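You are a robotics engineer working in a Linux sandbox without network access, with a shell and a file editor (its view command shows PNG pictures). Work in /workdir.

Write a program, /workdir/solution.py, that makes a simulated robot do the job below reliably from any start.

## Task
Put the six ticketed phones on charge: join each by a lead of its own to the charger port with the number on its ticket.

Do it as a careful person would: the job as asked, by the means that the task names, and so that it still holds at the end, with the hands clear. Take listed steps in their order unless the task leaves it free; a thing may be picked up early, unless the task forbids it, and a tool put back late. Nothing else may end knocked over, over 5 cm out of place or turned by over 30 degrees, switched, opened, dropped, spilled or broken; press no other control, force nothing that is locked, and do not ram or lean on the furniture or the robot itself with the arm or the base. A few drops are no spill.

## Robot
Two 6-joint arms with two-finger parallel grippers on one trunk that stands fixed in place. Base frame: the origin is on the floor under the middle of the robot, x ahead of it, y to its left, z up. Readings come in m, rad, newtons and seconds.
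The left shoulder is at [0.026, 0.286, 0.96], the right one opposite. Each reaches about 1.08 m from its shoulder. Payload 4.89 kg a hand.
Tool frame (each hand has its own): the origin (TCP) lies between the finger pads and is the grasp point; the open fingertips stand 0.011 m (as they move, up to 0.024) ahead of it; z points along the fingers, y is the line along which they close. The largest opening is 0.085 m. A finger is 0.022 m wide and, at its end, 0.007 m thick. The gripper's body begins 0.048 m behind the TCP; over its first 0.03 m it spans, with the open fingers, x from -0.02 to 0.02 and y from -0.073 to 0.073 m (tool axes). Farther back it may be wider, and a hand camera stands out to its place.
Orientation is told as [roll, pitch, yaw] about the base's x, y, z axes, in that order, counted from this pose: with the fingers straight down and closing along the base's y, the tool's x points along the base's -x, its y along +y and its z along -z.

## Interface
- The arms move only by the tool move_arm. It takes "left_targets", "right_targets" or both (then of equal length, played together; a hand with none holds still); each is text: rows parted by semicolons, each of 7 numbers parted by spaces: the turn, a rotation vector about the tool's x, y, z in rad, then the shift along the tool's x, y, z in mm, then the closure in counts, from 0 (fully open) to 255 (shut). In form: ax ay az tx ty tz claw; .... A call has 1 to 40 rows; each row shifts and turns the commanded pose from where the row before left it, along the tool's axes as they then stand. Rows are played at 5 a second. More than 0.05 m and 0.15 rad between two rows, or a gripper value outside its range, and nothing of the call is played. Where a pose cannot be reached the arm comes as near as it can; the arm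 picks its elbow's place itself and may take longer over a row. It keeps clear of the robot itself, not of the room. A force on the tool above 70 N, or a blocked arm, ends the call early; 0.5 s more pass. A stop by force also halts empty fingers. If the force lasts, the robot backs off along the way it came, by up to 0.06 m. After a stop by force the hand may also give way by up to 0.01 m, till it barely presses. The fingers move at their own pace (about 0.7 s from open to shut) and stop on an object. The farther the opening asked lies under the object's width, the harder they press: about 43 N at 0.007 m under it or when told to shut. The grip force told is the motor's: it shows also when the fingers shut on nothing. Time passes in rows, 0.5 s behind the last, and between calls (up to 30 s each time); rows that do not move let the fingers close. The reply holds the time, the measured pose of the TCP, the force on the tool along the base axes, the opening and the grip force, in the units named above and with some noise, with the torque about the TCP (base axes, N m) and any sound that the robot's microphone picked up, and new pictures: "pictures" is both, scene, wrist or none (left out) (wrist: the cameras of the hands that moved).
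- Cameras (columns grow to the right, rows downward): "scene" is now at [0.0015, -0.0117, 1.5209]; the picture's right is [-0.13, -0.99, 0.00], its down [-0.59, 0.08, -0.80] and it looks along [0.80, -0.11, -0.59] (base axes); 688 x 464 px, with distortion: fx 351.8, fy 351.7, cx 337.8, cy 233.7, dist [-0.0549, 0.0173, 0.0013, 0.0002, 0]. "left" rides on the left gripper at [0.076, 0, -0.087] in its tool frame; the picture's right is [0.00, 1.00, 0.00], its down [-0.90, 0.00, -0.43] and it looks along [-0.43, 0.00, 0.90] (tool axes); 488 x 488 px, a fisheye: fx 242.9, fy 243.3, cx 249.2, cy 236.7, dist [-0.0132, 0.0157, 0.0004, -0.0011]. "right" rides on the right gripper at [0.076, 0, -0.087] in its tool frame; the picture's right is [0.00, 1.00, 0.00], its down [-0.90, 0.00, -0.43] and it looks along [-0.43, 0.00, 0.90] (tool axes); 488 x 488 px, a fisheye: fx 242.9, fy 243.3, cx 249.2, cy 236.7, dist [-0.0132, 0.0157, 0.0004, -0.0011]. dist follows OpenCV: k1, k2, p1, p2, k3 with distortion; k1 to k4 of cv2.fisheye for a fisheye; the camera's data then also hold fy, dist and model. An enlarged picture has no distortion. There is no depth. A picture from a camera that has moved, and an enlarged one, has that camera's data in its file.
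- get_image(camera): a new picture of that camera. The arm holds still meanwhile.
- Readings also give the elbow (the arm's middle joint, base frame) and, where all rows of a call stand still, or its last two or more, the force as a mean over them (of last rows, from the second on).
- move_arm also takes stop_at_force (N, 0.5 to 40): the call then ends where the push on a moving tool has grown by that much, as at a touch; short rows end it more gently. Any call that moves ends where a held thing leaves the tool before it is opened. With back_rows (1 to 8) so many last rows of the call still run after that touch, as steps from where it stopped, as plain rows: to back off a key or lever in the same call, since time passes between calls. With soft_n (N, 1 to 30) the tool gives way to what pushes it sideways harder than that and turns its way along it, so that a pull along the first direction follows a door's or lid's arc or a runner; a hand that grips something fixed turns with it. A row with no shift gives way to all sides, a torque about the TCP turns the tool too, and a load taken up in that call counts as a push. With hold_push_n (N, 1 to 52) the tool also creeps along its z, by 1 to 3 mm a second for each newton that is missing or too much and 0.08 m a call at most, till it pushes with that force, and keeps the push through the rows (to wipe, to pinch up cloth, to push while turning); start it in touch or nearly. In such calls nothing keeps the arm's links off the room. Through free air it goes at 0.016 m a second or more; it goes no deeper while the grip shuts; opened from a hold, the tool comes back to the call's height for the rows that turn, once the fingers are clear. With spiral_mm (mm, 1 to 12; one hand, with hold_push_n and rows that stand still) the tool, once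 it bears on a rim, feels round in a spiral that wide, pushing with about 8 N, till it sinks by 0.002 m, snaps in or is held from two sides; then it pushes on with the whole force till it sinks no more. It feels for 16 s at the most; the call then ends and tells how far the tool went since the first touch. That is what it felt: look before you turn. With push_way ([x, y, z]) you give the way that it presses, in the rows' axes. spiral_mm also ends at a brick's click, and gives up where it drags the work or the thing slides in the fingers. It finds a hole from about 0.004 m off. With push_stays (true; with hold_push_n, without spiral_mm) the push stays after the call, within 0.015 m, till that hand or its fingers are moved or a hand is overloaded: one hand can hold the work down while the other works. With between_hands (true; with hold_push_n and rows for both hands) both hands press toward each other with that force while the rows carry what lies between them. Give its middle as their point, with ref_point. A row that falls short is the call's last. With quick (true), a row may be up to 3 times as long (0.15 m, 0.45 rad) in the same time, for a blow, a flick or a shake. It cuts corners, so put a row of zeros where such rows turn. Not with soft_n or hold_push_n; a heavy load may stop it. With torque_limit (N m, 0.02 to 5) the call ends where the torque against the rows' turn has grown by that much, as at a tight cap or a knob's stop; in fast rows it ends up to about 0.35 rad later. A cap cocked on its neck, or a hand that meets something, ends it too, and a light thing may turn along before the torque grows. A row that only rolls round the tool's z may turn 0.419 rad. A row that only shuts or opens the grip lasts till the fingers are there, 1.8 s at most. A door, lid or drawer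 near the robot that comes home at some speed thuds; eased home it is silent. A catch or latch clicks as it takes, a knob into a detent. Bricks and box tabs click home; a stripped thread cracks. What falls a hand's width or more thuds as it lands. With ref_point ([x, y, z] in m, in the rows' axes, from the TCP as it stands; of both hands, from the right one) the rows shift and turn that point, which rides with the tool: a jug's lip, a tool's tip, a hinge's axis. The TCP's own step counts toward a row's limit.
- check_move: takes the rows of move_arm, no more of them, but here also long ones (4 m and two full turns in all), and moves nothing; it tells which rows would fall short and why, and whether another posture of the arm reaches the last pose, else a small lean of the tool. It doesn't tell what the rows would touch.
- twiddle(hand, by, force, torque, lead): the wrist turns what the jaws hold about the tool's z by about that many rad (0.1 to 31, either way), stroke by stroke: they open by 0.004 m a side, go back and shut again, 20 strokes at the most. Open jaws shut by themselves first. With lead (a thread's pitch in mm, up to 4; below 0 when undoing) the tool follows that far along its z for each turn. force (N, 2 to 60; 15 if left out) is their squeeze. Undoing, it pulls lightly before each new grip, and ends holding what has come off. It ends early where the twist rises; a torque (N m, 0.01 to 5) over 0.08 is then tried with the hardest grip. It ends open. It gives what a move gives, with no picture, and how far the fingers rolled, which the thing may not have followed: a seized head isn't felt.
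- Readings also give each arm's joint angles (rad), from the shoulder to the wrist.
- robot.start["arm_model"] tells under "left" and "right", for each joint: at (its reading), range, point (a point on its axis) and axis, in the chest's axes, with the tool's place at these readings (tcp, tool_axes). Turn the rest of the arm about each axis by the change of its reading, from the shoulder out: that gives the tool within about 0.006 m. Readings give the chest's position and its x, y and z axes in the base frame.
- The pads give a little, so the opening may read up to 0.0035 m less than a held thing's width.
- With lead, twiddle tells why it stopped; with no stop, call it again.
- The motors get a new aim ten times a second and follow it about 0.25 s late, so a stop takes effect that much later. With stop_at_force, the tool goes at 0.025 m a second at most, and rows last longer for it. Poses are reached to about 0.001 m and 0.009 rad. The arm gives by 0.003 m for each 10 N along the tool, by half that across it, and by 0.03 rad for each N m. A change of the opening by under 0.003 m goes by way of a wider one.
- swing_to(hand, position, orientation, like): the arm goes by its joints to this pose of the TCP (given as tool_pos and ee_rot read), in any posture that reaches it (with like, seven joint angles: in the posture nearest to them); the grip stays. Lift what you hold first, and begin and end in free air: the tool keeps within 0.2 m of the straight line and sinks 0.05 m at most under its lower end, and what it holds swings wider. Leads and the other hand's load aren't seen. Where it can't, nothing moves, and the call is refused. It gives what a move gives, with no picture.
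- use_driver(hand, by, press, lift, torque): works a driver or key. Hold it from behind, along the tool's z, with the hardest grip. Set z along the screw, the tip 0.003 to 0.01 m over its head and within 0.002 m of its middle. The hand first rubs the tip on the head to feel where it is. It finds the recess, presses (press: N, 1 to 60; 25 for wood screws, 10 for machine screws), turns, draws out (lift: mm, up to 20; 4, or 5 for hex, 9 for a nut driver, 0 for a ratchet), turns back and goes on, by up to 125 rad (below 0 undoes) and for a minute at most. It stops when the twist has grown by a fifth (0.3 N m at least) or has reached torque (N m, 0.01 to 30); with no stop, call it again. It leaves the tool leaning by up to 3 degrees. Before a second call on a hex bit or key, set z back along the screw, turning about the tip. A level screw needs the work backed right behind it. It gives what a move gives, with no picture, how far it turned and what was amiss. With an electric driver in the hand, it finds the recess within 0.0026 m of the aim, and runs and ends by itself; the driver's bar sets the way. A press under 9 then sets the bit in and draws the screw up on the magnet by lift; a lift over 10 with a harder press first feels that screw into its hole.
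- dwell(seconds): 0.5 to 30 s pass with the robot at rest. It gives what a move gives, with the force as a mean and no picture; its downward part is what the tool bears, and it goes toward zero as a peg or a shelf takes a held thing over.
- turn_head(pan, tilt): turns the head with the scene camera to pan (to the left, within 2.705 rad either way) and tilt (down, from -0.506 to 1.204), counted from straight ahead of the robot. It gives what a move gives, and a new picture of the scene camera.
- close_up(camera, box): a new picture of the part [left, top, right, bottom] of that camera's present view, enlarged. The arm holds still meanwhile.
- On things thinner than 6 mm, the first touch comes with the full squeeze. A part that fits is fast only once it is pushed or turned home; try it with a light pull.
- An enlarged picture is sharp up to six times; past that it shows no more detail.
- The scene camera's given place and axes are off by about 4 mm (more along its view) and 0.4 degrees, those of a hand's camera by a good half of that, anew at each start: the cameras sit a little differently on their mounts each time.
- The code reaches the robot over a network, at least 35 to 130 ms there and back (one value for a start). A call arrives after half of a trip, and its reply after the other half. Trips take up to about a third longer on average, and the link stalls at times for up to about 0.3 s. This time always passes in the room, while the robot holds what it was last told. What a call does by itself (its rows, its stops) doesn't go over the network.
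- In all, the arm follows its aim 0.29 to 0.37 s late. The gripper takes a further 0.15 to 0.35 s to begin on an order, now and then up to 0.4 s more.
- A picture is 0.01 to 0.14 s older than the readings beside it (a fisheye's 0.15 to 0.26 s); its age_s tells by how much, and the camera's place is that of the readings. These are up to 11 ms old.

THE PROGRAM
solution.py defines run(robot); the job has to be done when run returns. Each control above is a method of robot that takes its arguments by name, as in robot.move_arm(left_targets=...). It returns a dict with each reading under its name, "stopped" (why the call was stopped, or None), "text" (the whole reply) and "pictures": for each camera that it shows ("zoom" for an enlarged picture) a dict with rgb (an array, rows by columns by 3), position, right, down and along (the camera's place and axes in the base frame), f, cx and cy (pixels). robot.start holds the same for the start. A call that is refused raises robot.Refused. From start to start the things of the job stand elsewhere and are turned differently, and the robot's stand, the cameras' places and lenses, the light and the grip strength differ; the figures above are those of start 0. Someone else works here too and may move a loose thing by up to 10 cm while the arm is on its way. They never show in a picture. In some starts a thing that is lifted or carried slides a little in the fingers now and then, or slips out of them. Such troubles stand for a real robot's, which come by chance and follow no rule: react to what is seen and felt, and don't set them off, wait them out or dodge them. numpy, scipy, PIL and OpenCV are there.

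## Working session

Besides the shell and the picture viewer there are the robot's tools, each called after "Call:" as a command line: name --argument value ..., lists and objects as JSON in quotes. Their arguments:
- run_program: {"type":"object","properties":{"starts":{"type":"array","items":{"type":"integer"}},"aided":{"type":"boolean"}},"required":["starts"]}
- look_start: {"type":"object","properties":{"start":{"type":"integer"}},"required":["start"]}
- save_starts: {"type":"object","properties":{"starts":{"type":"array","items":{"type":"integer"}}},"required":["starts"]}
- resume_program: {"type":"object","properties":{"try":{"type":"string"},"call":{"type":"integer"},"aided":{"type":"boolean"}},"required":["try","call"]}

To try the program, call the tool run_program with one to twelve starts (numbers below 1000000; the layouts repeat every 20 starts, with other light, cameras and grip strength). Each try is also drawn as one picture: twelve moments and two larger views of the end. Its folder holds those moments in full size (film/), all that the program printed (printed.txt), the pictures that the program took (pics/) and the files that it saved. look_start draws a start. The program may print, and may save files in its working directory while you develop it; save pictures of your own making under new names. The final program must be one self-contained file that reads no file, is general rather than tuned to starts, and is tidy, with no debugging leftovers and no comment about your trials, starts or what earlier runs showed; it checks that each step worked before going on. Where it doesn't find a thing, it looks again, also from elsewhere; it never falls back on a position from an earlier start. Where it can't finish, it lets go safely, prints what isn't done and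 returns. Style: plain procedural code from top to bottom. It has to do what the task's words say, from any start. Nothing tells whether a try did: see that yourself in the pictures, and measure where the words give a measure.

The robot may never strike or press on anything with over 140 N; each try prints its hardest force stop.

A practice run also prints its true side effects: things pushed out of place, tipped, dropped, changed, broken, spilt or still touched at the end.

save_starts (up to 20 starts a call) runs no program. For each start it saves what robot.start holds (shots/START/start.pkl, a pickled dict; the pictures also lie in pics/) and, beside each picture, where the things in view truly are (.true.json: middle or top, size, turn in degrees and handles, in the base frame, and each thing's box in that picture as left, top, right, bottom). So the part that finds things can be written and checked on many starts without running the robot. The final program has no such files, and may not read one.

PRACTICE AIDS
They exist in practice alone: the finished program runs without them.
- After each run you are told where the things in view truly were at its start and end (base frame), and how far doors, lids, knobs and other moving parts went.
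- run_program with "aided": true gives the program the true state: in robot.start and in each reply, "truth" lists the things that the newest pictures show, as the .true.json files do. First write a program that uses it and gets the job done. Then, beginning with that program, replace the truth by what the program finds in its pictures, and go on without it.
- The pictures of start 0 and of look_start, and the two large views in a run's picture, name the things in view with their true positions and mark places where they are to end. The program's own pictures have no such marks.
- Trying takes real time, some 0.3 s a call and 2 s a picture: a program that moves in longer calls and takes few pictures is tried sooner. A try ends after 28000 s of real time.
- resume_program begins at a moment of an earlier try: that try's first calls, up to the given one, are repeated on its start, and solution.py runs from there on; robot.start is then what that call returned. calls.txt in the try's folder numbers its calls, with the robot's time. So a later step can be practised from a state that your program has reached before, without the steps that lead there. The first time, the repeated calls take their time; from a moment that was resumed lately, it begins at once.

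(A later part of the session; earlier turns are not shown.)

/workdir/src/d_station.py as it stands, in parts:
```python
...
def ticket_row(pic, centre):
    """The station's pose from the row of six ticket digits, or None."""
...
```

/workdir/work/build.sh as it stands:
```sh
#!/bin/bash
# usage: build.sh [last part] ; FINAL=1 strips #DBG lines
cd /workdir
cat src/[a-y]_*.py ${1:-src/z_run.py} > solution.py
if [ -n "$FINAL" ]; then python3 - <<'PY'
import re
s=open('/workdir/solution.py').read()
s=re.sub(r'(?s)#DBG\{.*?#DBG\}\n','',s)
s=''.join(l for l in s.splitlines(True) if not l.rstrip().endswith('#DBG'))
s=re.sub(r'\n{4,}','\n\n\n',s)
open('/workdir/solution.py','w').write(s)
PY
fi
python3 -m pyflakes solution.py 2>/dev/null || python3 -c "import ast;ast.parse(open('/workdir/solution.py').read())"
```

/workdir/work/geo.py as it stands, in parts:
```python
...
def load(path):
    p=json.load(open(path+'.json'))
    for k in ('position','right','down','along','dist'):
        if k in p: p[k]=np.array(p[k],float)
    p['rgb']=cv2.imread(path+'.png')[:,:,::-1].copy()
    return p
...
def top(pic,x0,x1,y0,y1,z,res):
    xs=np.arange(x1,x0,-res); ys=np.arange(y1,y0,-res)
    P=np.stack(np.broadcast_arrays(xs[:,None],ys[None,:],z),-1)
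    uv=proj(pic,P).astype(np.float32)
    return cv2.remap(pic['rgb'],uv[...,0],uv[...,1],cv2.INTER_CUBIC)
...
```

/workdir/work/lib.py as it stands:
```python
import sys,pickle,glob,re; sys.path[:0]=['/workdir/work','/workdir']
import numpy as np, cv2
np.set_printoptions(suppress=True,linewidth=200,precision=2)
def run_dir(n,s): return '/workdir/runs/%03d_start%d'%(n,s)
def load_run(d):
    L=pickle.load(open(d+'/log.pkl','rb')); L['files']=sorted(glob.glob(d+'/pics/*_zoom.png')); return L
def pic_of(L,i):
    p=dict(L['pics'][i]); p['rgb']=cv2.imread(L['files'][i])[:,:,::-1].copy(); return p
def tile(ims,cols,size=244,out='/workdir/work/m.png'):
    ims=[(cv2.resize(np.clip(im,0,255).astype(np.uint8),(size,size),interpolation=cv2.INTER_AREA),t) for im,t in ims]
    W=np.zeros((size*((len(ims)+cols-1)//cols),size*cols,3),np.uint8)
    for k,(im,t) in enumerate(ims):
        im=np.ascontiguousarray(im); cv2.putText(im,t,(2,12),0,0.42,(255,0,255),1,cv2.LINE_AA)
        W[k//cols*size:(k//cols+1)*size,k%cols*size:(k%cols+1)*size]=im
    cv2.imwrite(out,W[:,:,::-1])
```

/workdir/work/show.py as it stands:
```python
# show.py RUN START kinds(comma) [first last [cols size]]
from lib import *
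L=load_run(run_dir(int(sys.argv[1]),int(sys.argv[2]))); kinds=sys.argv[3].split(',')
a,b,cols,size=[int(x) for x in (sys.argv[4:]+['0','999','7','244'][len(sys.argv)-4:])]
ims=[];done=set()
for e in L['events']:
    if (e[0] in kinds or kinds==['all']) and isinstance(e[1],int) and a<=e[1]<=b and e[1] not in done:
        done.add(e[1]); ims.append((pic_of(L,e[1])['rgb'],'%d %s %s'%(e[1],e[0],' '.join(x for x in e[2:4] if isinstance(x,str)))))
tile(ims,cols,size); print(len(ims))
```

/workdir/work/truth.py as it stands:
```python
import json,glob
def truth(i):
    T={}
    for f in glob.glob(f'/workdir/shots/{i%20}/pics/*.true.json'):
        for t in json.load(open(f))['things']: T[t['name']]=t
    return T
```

View /workdir/work/m.png

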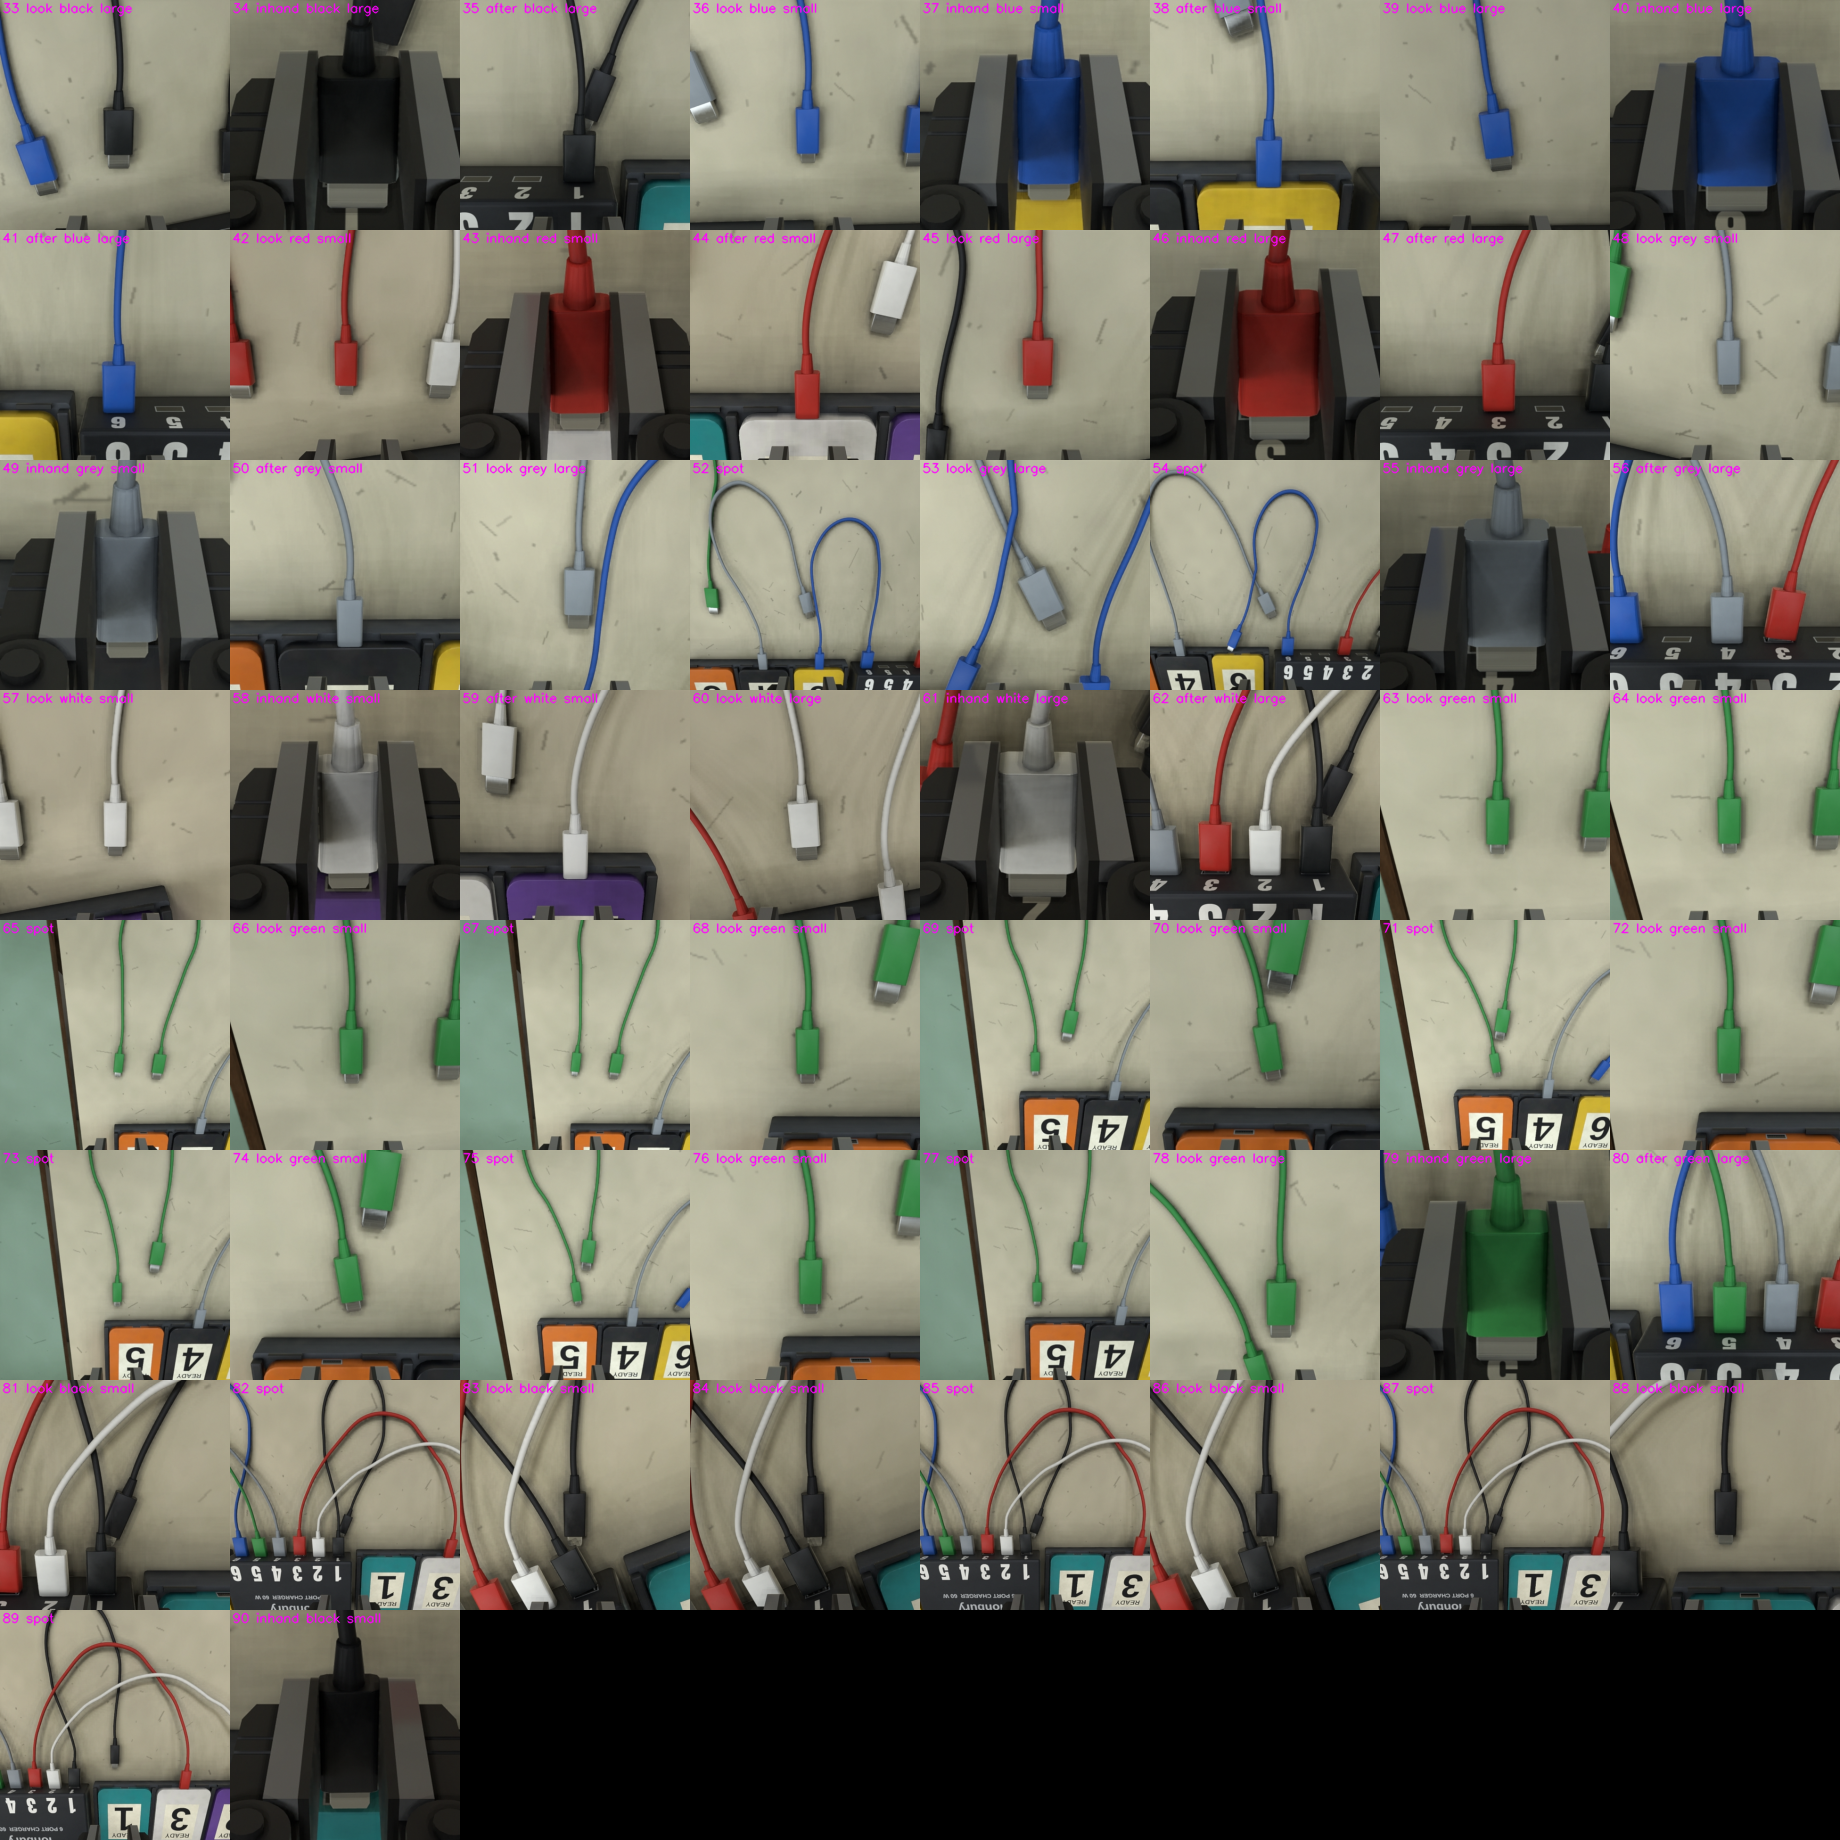

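```bash
cd /workdir && sed -n '/look 51/,/look 57/p' runs/007_start0/log.txt | cut -c1-130 | sed 's/  */ /g'; python3 work/show.py 7 6 all 18 75 8 230; grep "^look" runs/007_start6/log.txt | cut -c1-130 | head -50
```

```text
look 51 grey large [('large', 0.94, 1.27)]
GRIP grey large right [ -87.45 -150.68 4. ] 0.28 {'shift': -0.005, 'lift': 0.0042, 'true': 0.0, 'cost': 20.35}
 mv r 321.90 [ 0.96 -1.06 0.14] [-2. 0. -1.03] [-0.7, 0.4, 0.5] 22.90 
spot [-67.31 -96.09 4. ] 36.91
 mv r 323.60 [-0.46 -0.2 -1.74] [-2. 2. -0.6] [0.0, -0.3, 0.0] 22.90 
 mv r 325.40 [-1.36 1. -0.04] [-1.6 3.6 1.52] [-0.4, 0.5, 0.6] 22.90 
grasp [-1.36 1. -0.04]
 mv r 326.90 [-1.13 0.73 1.26] [-2.34 -0.01 3.27] [-0.7, -0.4, 2.7] 16.00 
opening 16.00 42.90
 mv r 328.50 [2.12 0.78 0.65] [-2.94 -6.01 2.71] [7.0, 3.3, 0.4] 16.00 
 mv r 330.60 [ 0.13 -0.8 -2.04] [-5. 0.01 -3.03] [-0.3, -0.4, 0.1] 16.00 ['heard: pop']
 mv r 331.70 [ 0.53 0.2 -1.49] [-4.17 -1.99 -2.53] [0.0, 1.0, 0.2] 16.00 
 mv r 333.50 [-0.17 0.4 -0.19] [-3.47 -1.66 -2.11] [0.2, -0.2, 0.1] 16.00 
 mv r 335.10 [-0.24 0.33 -0.06] [-2.9 -1.38 -1.75] [0.1, -0.3, 0.1] 23.40 
 mv r 336.20 [-0.6 -0.82 -0.24] [-2.41 -1.15 -1.46] [0.7, -0.6, -0.4] 23.40 
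 mv r 337.60 [ 1.74 -1.56 1.41] [ 3. -0. -3.03] [-0.7, 0.0, -0.2] 23.40 
look 53 grey large [('large', 0.94, 1.26)]
GRIP grey large right [-66.08 -93.73 4. ] 0.47 {'shift': -0.002, 'lift': 0.0011, 'true': 1.0, 'cost': 8.5}
 mv r 340.00 [3.74 0.56 1.34] [ 3. -2. -3.02] [0.4, 0.5, 0.3] 23.40 
spot [-40.98 -21.89 4. ] 31.20
 mv r 341.80 [-3.6 -0.76 -0.54] [-5.01 2.98 6.27] [-0.4, -0.7, 0.6] 23.40 
 mv r 343.60 [ 0.4 1.54 -0.54] [-1. -0.01 1. ] [0.4, 0.7, 0.3] 23.40 
grasp [ 0.4 1.54 -0.54]
 mv r 344.90 [ 0.2 0.67 -0.07] [ 1.5 -0. 0.5] [-0.1, -1.3, 0.9] 16.20 
opening 16.20 42.70
 mv r 347.20 [-3.02 0.77 0.86] [-0.01 -5. -2.03] [0.3, 0.4, 0.4] 16.20 
 mv r 349.00 [ 0.08 -0.04 -0.29] [-2. 2. -3.02] [-0.8, 0.3, 1.4] 16.20 
before [13.97 -0.01 -0.11]
 mv r 351.80 [10.34 -0.42 -0.65] [ 1.01 13. -1.51] [-12.8, -3.9, 2.9] 16.20 
pushed [3.92 0.44 0.41] 
 mv r 353.10 [ 6.28 -0.49 0. ] [-0.02 -7. 2. ] [0.6, 0.4, -1.9] 16.20 
 mv r 354.20 [-1.32 1.66 1.11] [-0. -2. -1.03] [-0.1, 0.1, -0.4] 16.20 
 mv r 355.20 [-1.56 0.2 0.46] [-0. -1. -0.51] [0.2, 0.6, -0.4] 16.20 
before [16.18 0.63 -2.11]
 mv r 357.90 [13.26 0.23 -1.69] [ 0.02 15.33 -3.34] [-11.1, -1.3, -1.9] 16.20 
pushed [ 2.22 0.54 -0.09] 
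 mv r 359.40 [ 3.48 -0.29 1.7 ] [ -0. -18. 0.] [-0.8, 0.0, -0.4] 16.20 
 mv r 360.40 [-0.02 1.06 0.81] [-1.99 -5.01 5.97] [0.7, -0.4, 0.9] 16.20 
 mv r 361.30 [-0.11 0.93 -0.38] [-2. -1.5 1.99] [-0.7, 0.7, 2.2] 16.20 
before [14.04 -0.42 2.19]
 mv r 364.20 [ 5.92 -0.48 -1.26] [ 3.67 19. -0.68] [-13.3, -0.7, 1.7] 16.20 
pushed [8.46 0.79 3.21] 
 mv r 365.40 [4.14 0.31 0.6 ] [ -0. -14. 0.03] [-0.7, 0.0, 0.7] 16.20 
 mv r 366.40 [-0.72 0.06 0.21] [-0. 2. 2.97] [0.4, -0.5, 0.1] 16.20 
before [14.76 -1.56 -0.61]
 mv r 369.10 [12.14 -1.87 -0.5 ] [ 1.99 11. 1.48] [-12.1, -3.6, 1.1] 16.20 
pushed [2.47 0.39 0. ] 
 mv r 370.50 [4.23 1.21 0.7 ] [ -2. -14. 0.01] [-0.4, 0.7, 1.2] 16.20 
 mv r 371.40 [-0.93 -0.24 0.41] [0. 0. 2.97] [-0.2, -0.1, -0.2] 16.20 
before [14.93 1.74 -0.81]
 mv r 374.20 [14.94 0.48 -0.7 ] [ 2.02 10. -4.52] [-12.1, -2.1, 3.0] 16.20 ['heard: snap']
pushed [-0.27 1.19 0.1 ] 
 mv r 376.20 [-0.1 -1. 0. ] [-0. 2. -0.] [-1.7, -2.0, 0.2] 19.70 
 mv r 377.50 [ 1.7 1.2 -0.54] [ -0. -10. 0.02] [-0.5, 0.1, 0.3] 19.70 
 mv r 378.90 [ 0.1 -0.99 0.41] [ 1.99 -7. -3.02] [0.3, 0.9, 0.1] 19.70 
 mv r 382.60 [ 2.1 2.9 -2.9] [-3.99 -5.01 2.99] [0.0, 0.1, 0.3] 19.70 
 mv l 385.90 [ 2.71 1.04 -0.2 ] [-1. 2. -4.2] [0.4, 0.7, 0.7] 19.10 
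look 57 white small [('small', 0.97, 1.35)]
58
look 18 red small [('small', 0.84, 1.12)]
look 20 red small [('small', 0.87, 1.18)]
look 22 red small [('small', 0.8, 1.05)]
look 26 red large [('large', 0.97, 1.24)]
look 27 red large [('large', 0.98, 1.27)]
look 30 blue small [('small', 0.98, 1.33)]
look 33 blue large [('large', 0.98, 1.27)]
look 36 black small [('small', 0.9, 1.22), ('small', 0.47, 0.6)]
look 37 black small [('small', 0.93, 1.27), ('small', 0.46, 0.58)]
look 40 black large []
look 41 black large []
look 42 black large []
look 43 black large []
look 44 black large []
look 45 black large []
look 46 black large []
look 47 black large [('small', 0.56, 0.63)]
look 48 grey small [('small', 0.97, 1.31)]
look 51 grey large [('small', 0.79, 0.91)]
look 52 grey large [('small', 0.74, 0.78), ('small', 0.44, 0.51)]
look 53 grey large [('large', 0.78, 0.97), ('small', 0.42, 0.5)]
look 54 grey large [('small', 0.79, 0.92)]
look 55 grey large [('large', 0.53, 0.65), ('small', 0.43, 0.54)]
look 56 grey large [('small', 0.74, 0.79)]
look 57 grey large []
look 58 grey large []
look 59 grey large []
look 60 grey large []
look 61 grey large []
look 62 grey large [('large', 0.45, 0.47)]
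look 63 white small [('small', 0.98, 1.35)]
look 66 white large [('large', 0.92, 1.24)]
look 67 white large [('large', 0.93, 1.22)]
look 70 green small [('small', 0.98, 1.35)]
look 73 green large [('small', 0.75, 0.81)]
look 74 green large [('small', 0.7, 0.81)]
look 75 green large [('small', 0.75, 0.79)]
look 76 green large [('large', 0.65, 0.75)]
look 77 green large [('small', 0.75, 0.81)]
look 78 green large []
look 79 green large []
look 80 green large []
look 81 green large []
look 82 green large []
look 83 green large []
look 84 black large [('small', 0.53, 0.66)]
look 85 black large []
look 86 black large []
look 87 black large []
look 88 black large []
```

View /workdir/work/m.png

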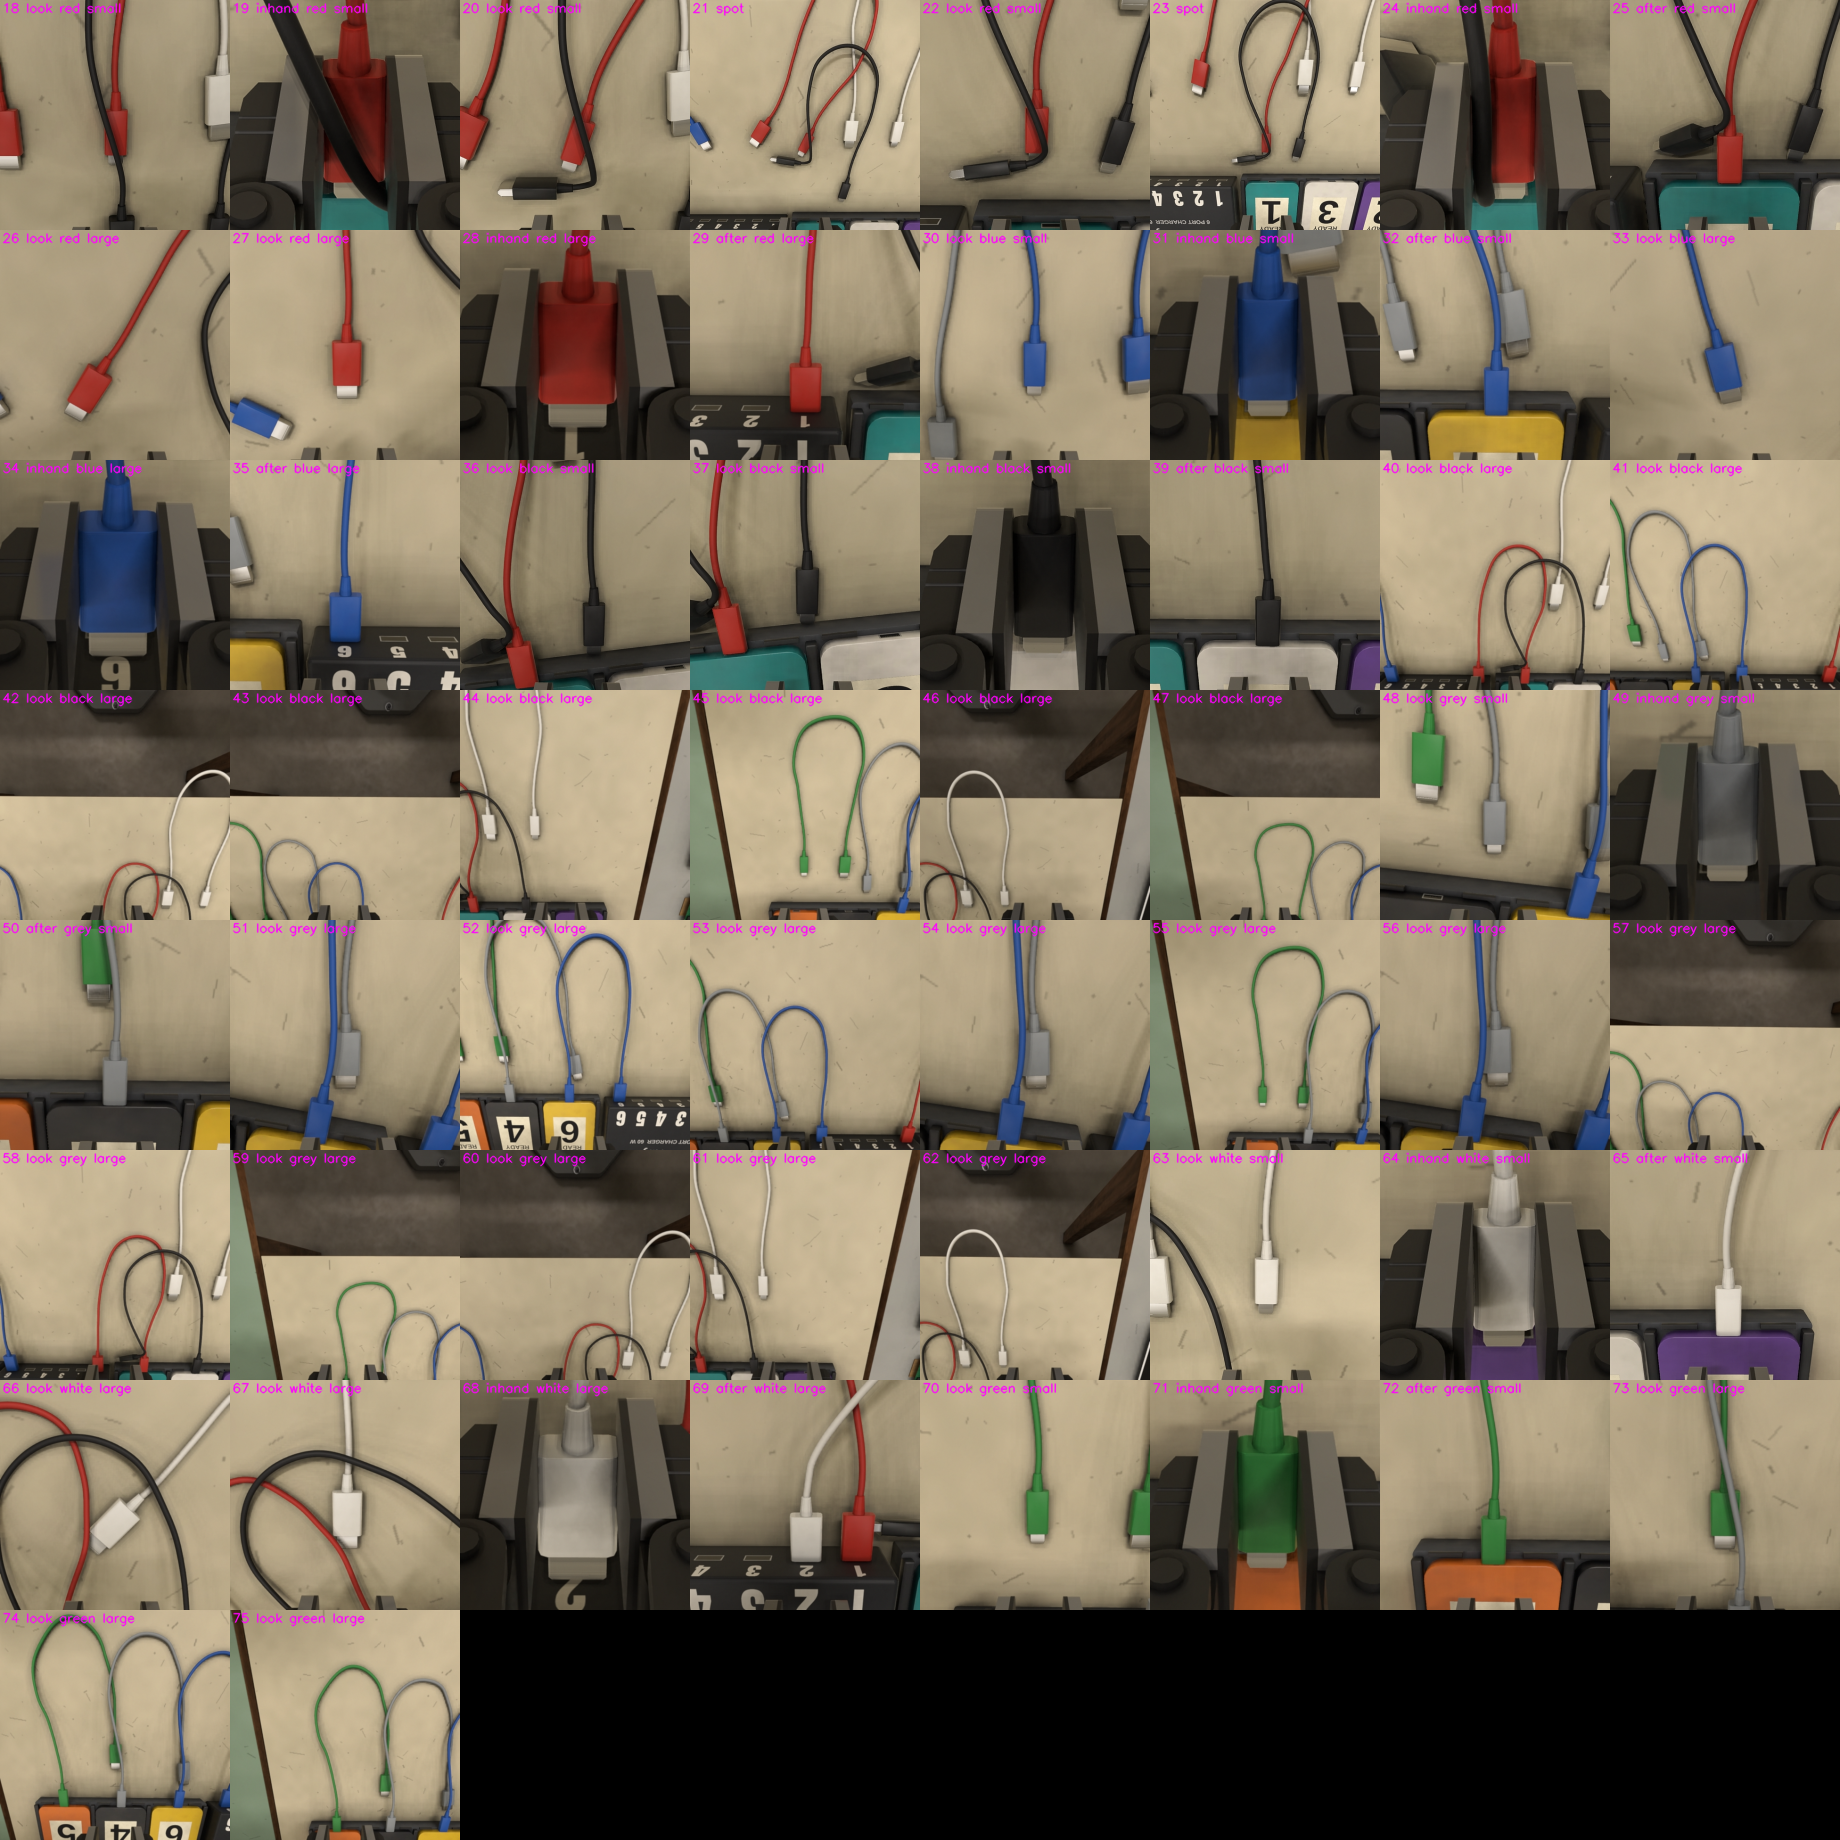

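```bash
cd /workdir
cat > work/tops.py <<'E'
from lib import *
from geo import load,top
from truth import truth
ims=[]
for s in range(20):
    p=load('/workdir/shots/%d/pics/000_scene'%s); T=truth(s)
    names=[n for n in T if 'charger' in n]
    if s==0: print(list(T))
    c=np.array(T[names[0]]['centre']) if names else None
    import solution as S
    st=S.ticket_row(dict(p),np.array([.75,0,.77])) if c is None else dict(origin=c-[.0425,0,0])
    if st is None: st=dict(origin=np.array([.815,-.084,.74]))
    x,y=st['origin'][:2]
    im=top(p,x-.27,x+.03,y-.4,y+.4,.742,.0013)
    im=np.ascontiguousarray(im); cv2.putText(im,str(s),(2,16),0,0.6,(255,0,255),2)
    ims.append(cv2.resize(im,(615,230)))
ims.append(ims[0]*0)
cv2.imwrite('/workdir/work/m.png',np.vstack([np.hstack(ims[i:i+3]) for i in range(0,21,3)])[:,:,::-1])
E
work/build.sh; python3 work/tops.py
```

```text
['white charging lead', 'large white plug', 'small white plug', 'red charging lead', 'large red plug', 'small red plug', 'black charging lead', 'large black plug', 'small black plug', 'blue charging lead', 'large blue plug', 'small blue plug', 'grey charging lead', 'large grey plug', 'small grey plug', 'green charging lead']
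```

View /workdir/work/m.png

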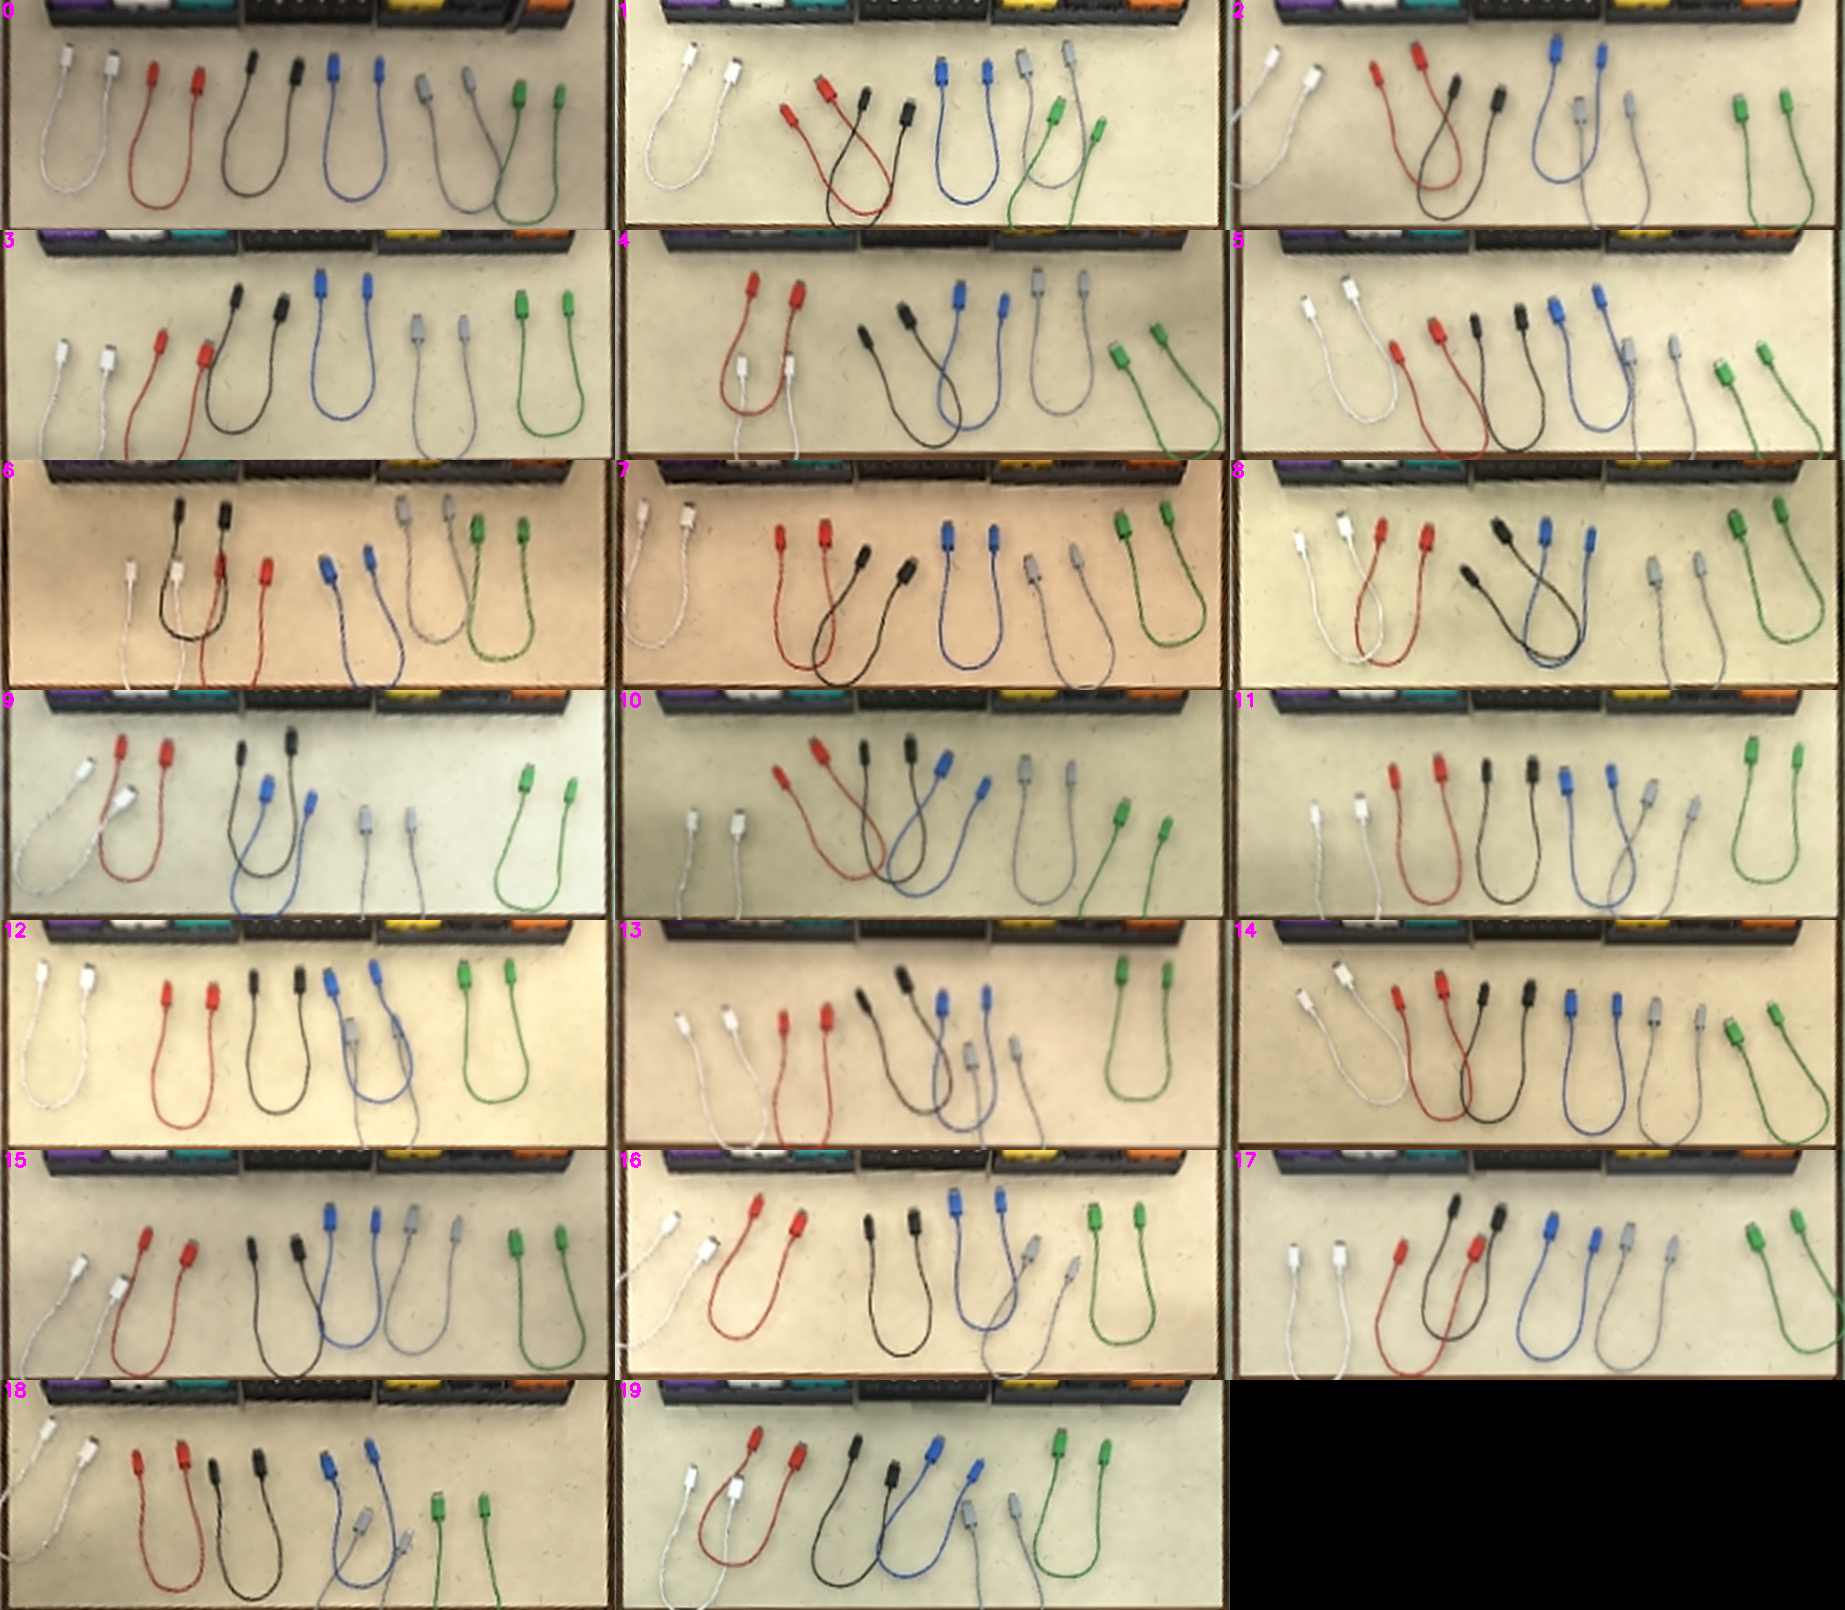

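```bash
cd /workdir && for s in 0 6; do grep -n "heard" runs/007_start$s/log.txt | sed 's/  */ /g' | awk '{print $1,$3,$4,$(NF-1),$NF}' | tr '\n' ';'; echo; done; sed -n '/look 81/,/look 88/p' runs/007_start0/log.txt | grep -B1 -A1 "^grasp" | cut -c1-170 | sed 's/  */ /g'; python3 - <<'E'
import sys; sys.path.insert(0,'work')
from lib import *
L=load_run(run_dir(7,0)); M=load_run(run_dir(7,6))
ims=[(pic_of(L,i)['rgb'][200:488,100:388],str(i)) for i in (35,47,56,62,80,81)]+[(pic_of(M,i)['rgb'][200:488,100:388],str(i)) for i in (25,36)]
tile(ims,4,400)
E
```

```text
171: r 203.40 ['heard: snap'];187: r 221.40 ['heard: snap'];203: r 239.30 ['heard: snap'];221: l 264.40 ['heard: snap'];244: r 294.40 ['heard: snap'];261: r 313.20 ['heard: snap'];277: r 330.60 ['heard: pop'];317: r 374.20 ['heard: snap'];335: l 398.10 ['heard: snap'];361: l 427.20 ['heard: snap'];497: r 579.90 ['heard: snap'];561: l 650.90 ['heard: snap'];580: r 678.70 ['heard: snap'];
133: l 151.60 ['heard: snap'];152: r 177.50 ['heard: snap'];168: r 194.30 ['heard: snap'];185: r 212.50 ['heard: snap'];204: l 236.60 ['heard: snap'];238: r 286.80 ['heard: snap'];279: l 341.40 ['heard: snap'];319: r 386.90 ['heard: snap'];336: r 405.50 ['heard: snap'];
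 mv l 597.40 [-0.51 -0.69 8.26] [-0.99 5.01 -1.98] [-2.9, 0.4, 1.6] 19.50 stopped in row 5 (left hand): the force on the tool changed by as much as was asked; the comm
grasp [-0.51 -0.69 8.26]
 mv l 598.30 [ 0.5 -0.3 0.2] [1.99 1.99 2.01] [-3.2, 1.4, 1.6] 20.20 
--
 mv l 604.80 [-0.71 -1.43 6.26] [ 1.31 -6. -4.26] [0.4, 0.0, 1.7] 19.40 stopped in row 5 (left hand): the force on the tool changed by as much as was asked; the comma
grasp [-0.71 -1.43 6.26]
 mv l 605.80 [-0.7 0.1 1.3] [-0.02 -1. -2. ] [1.8, -0.2, 2.5] 19.40 
--
 mv l 614.80 [3.96 2.17 3.26] [4. 0. 0.] [-0.8, 0.2, 2.0] 19.90 stopped in row 5 (left hand): the force on the tool changed by as much as was asked; the commanded pose n
grasp [3.96 2.17 3.26]
 mv l 615.80 [0. 0. 0.] [-2. -0. -0.] [-0.3, 0.4, 1.5] 19.90 
--
 mv l 624.50 [ 0.3 -1.09 -0.54] [ 1. -0. -1.7] [0.1, 0.6, 0.2] 19.70 
grasp [ 0.3 -1.09 -0.54]
 mv l 626.20 [ 0.1 -0.83 -0.26] [ 0.67 -0. -1.13] [-0.1, -0.6, -1.0] 6.10 
```

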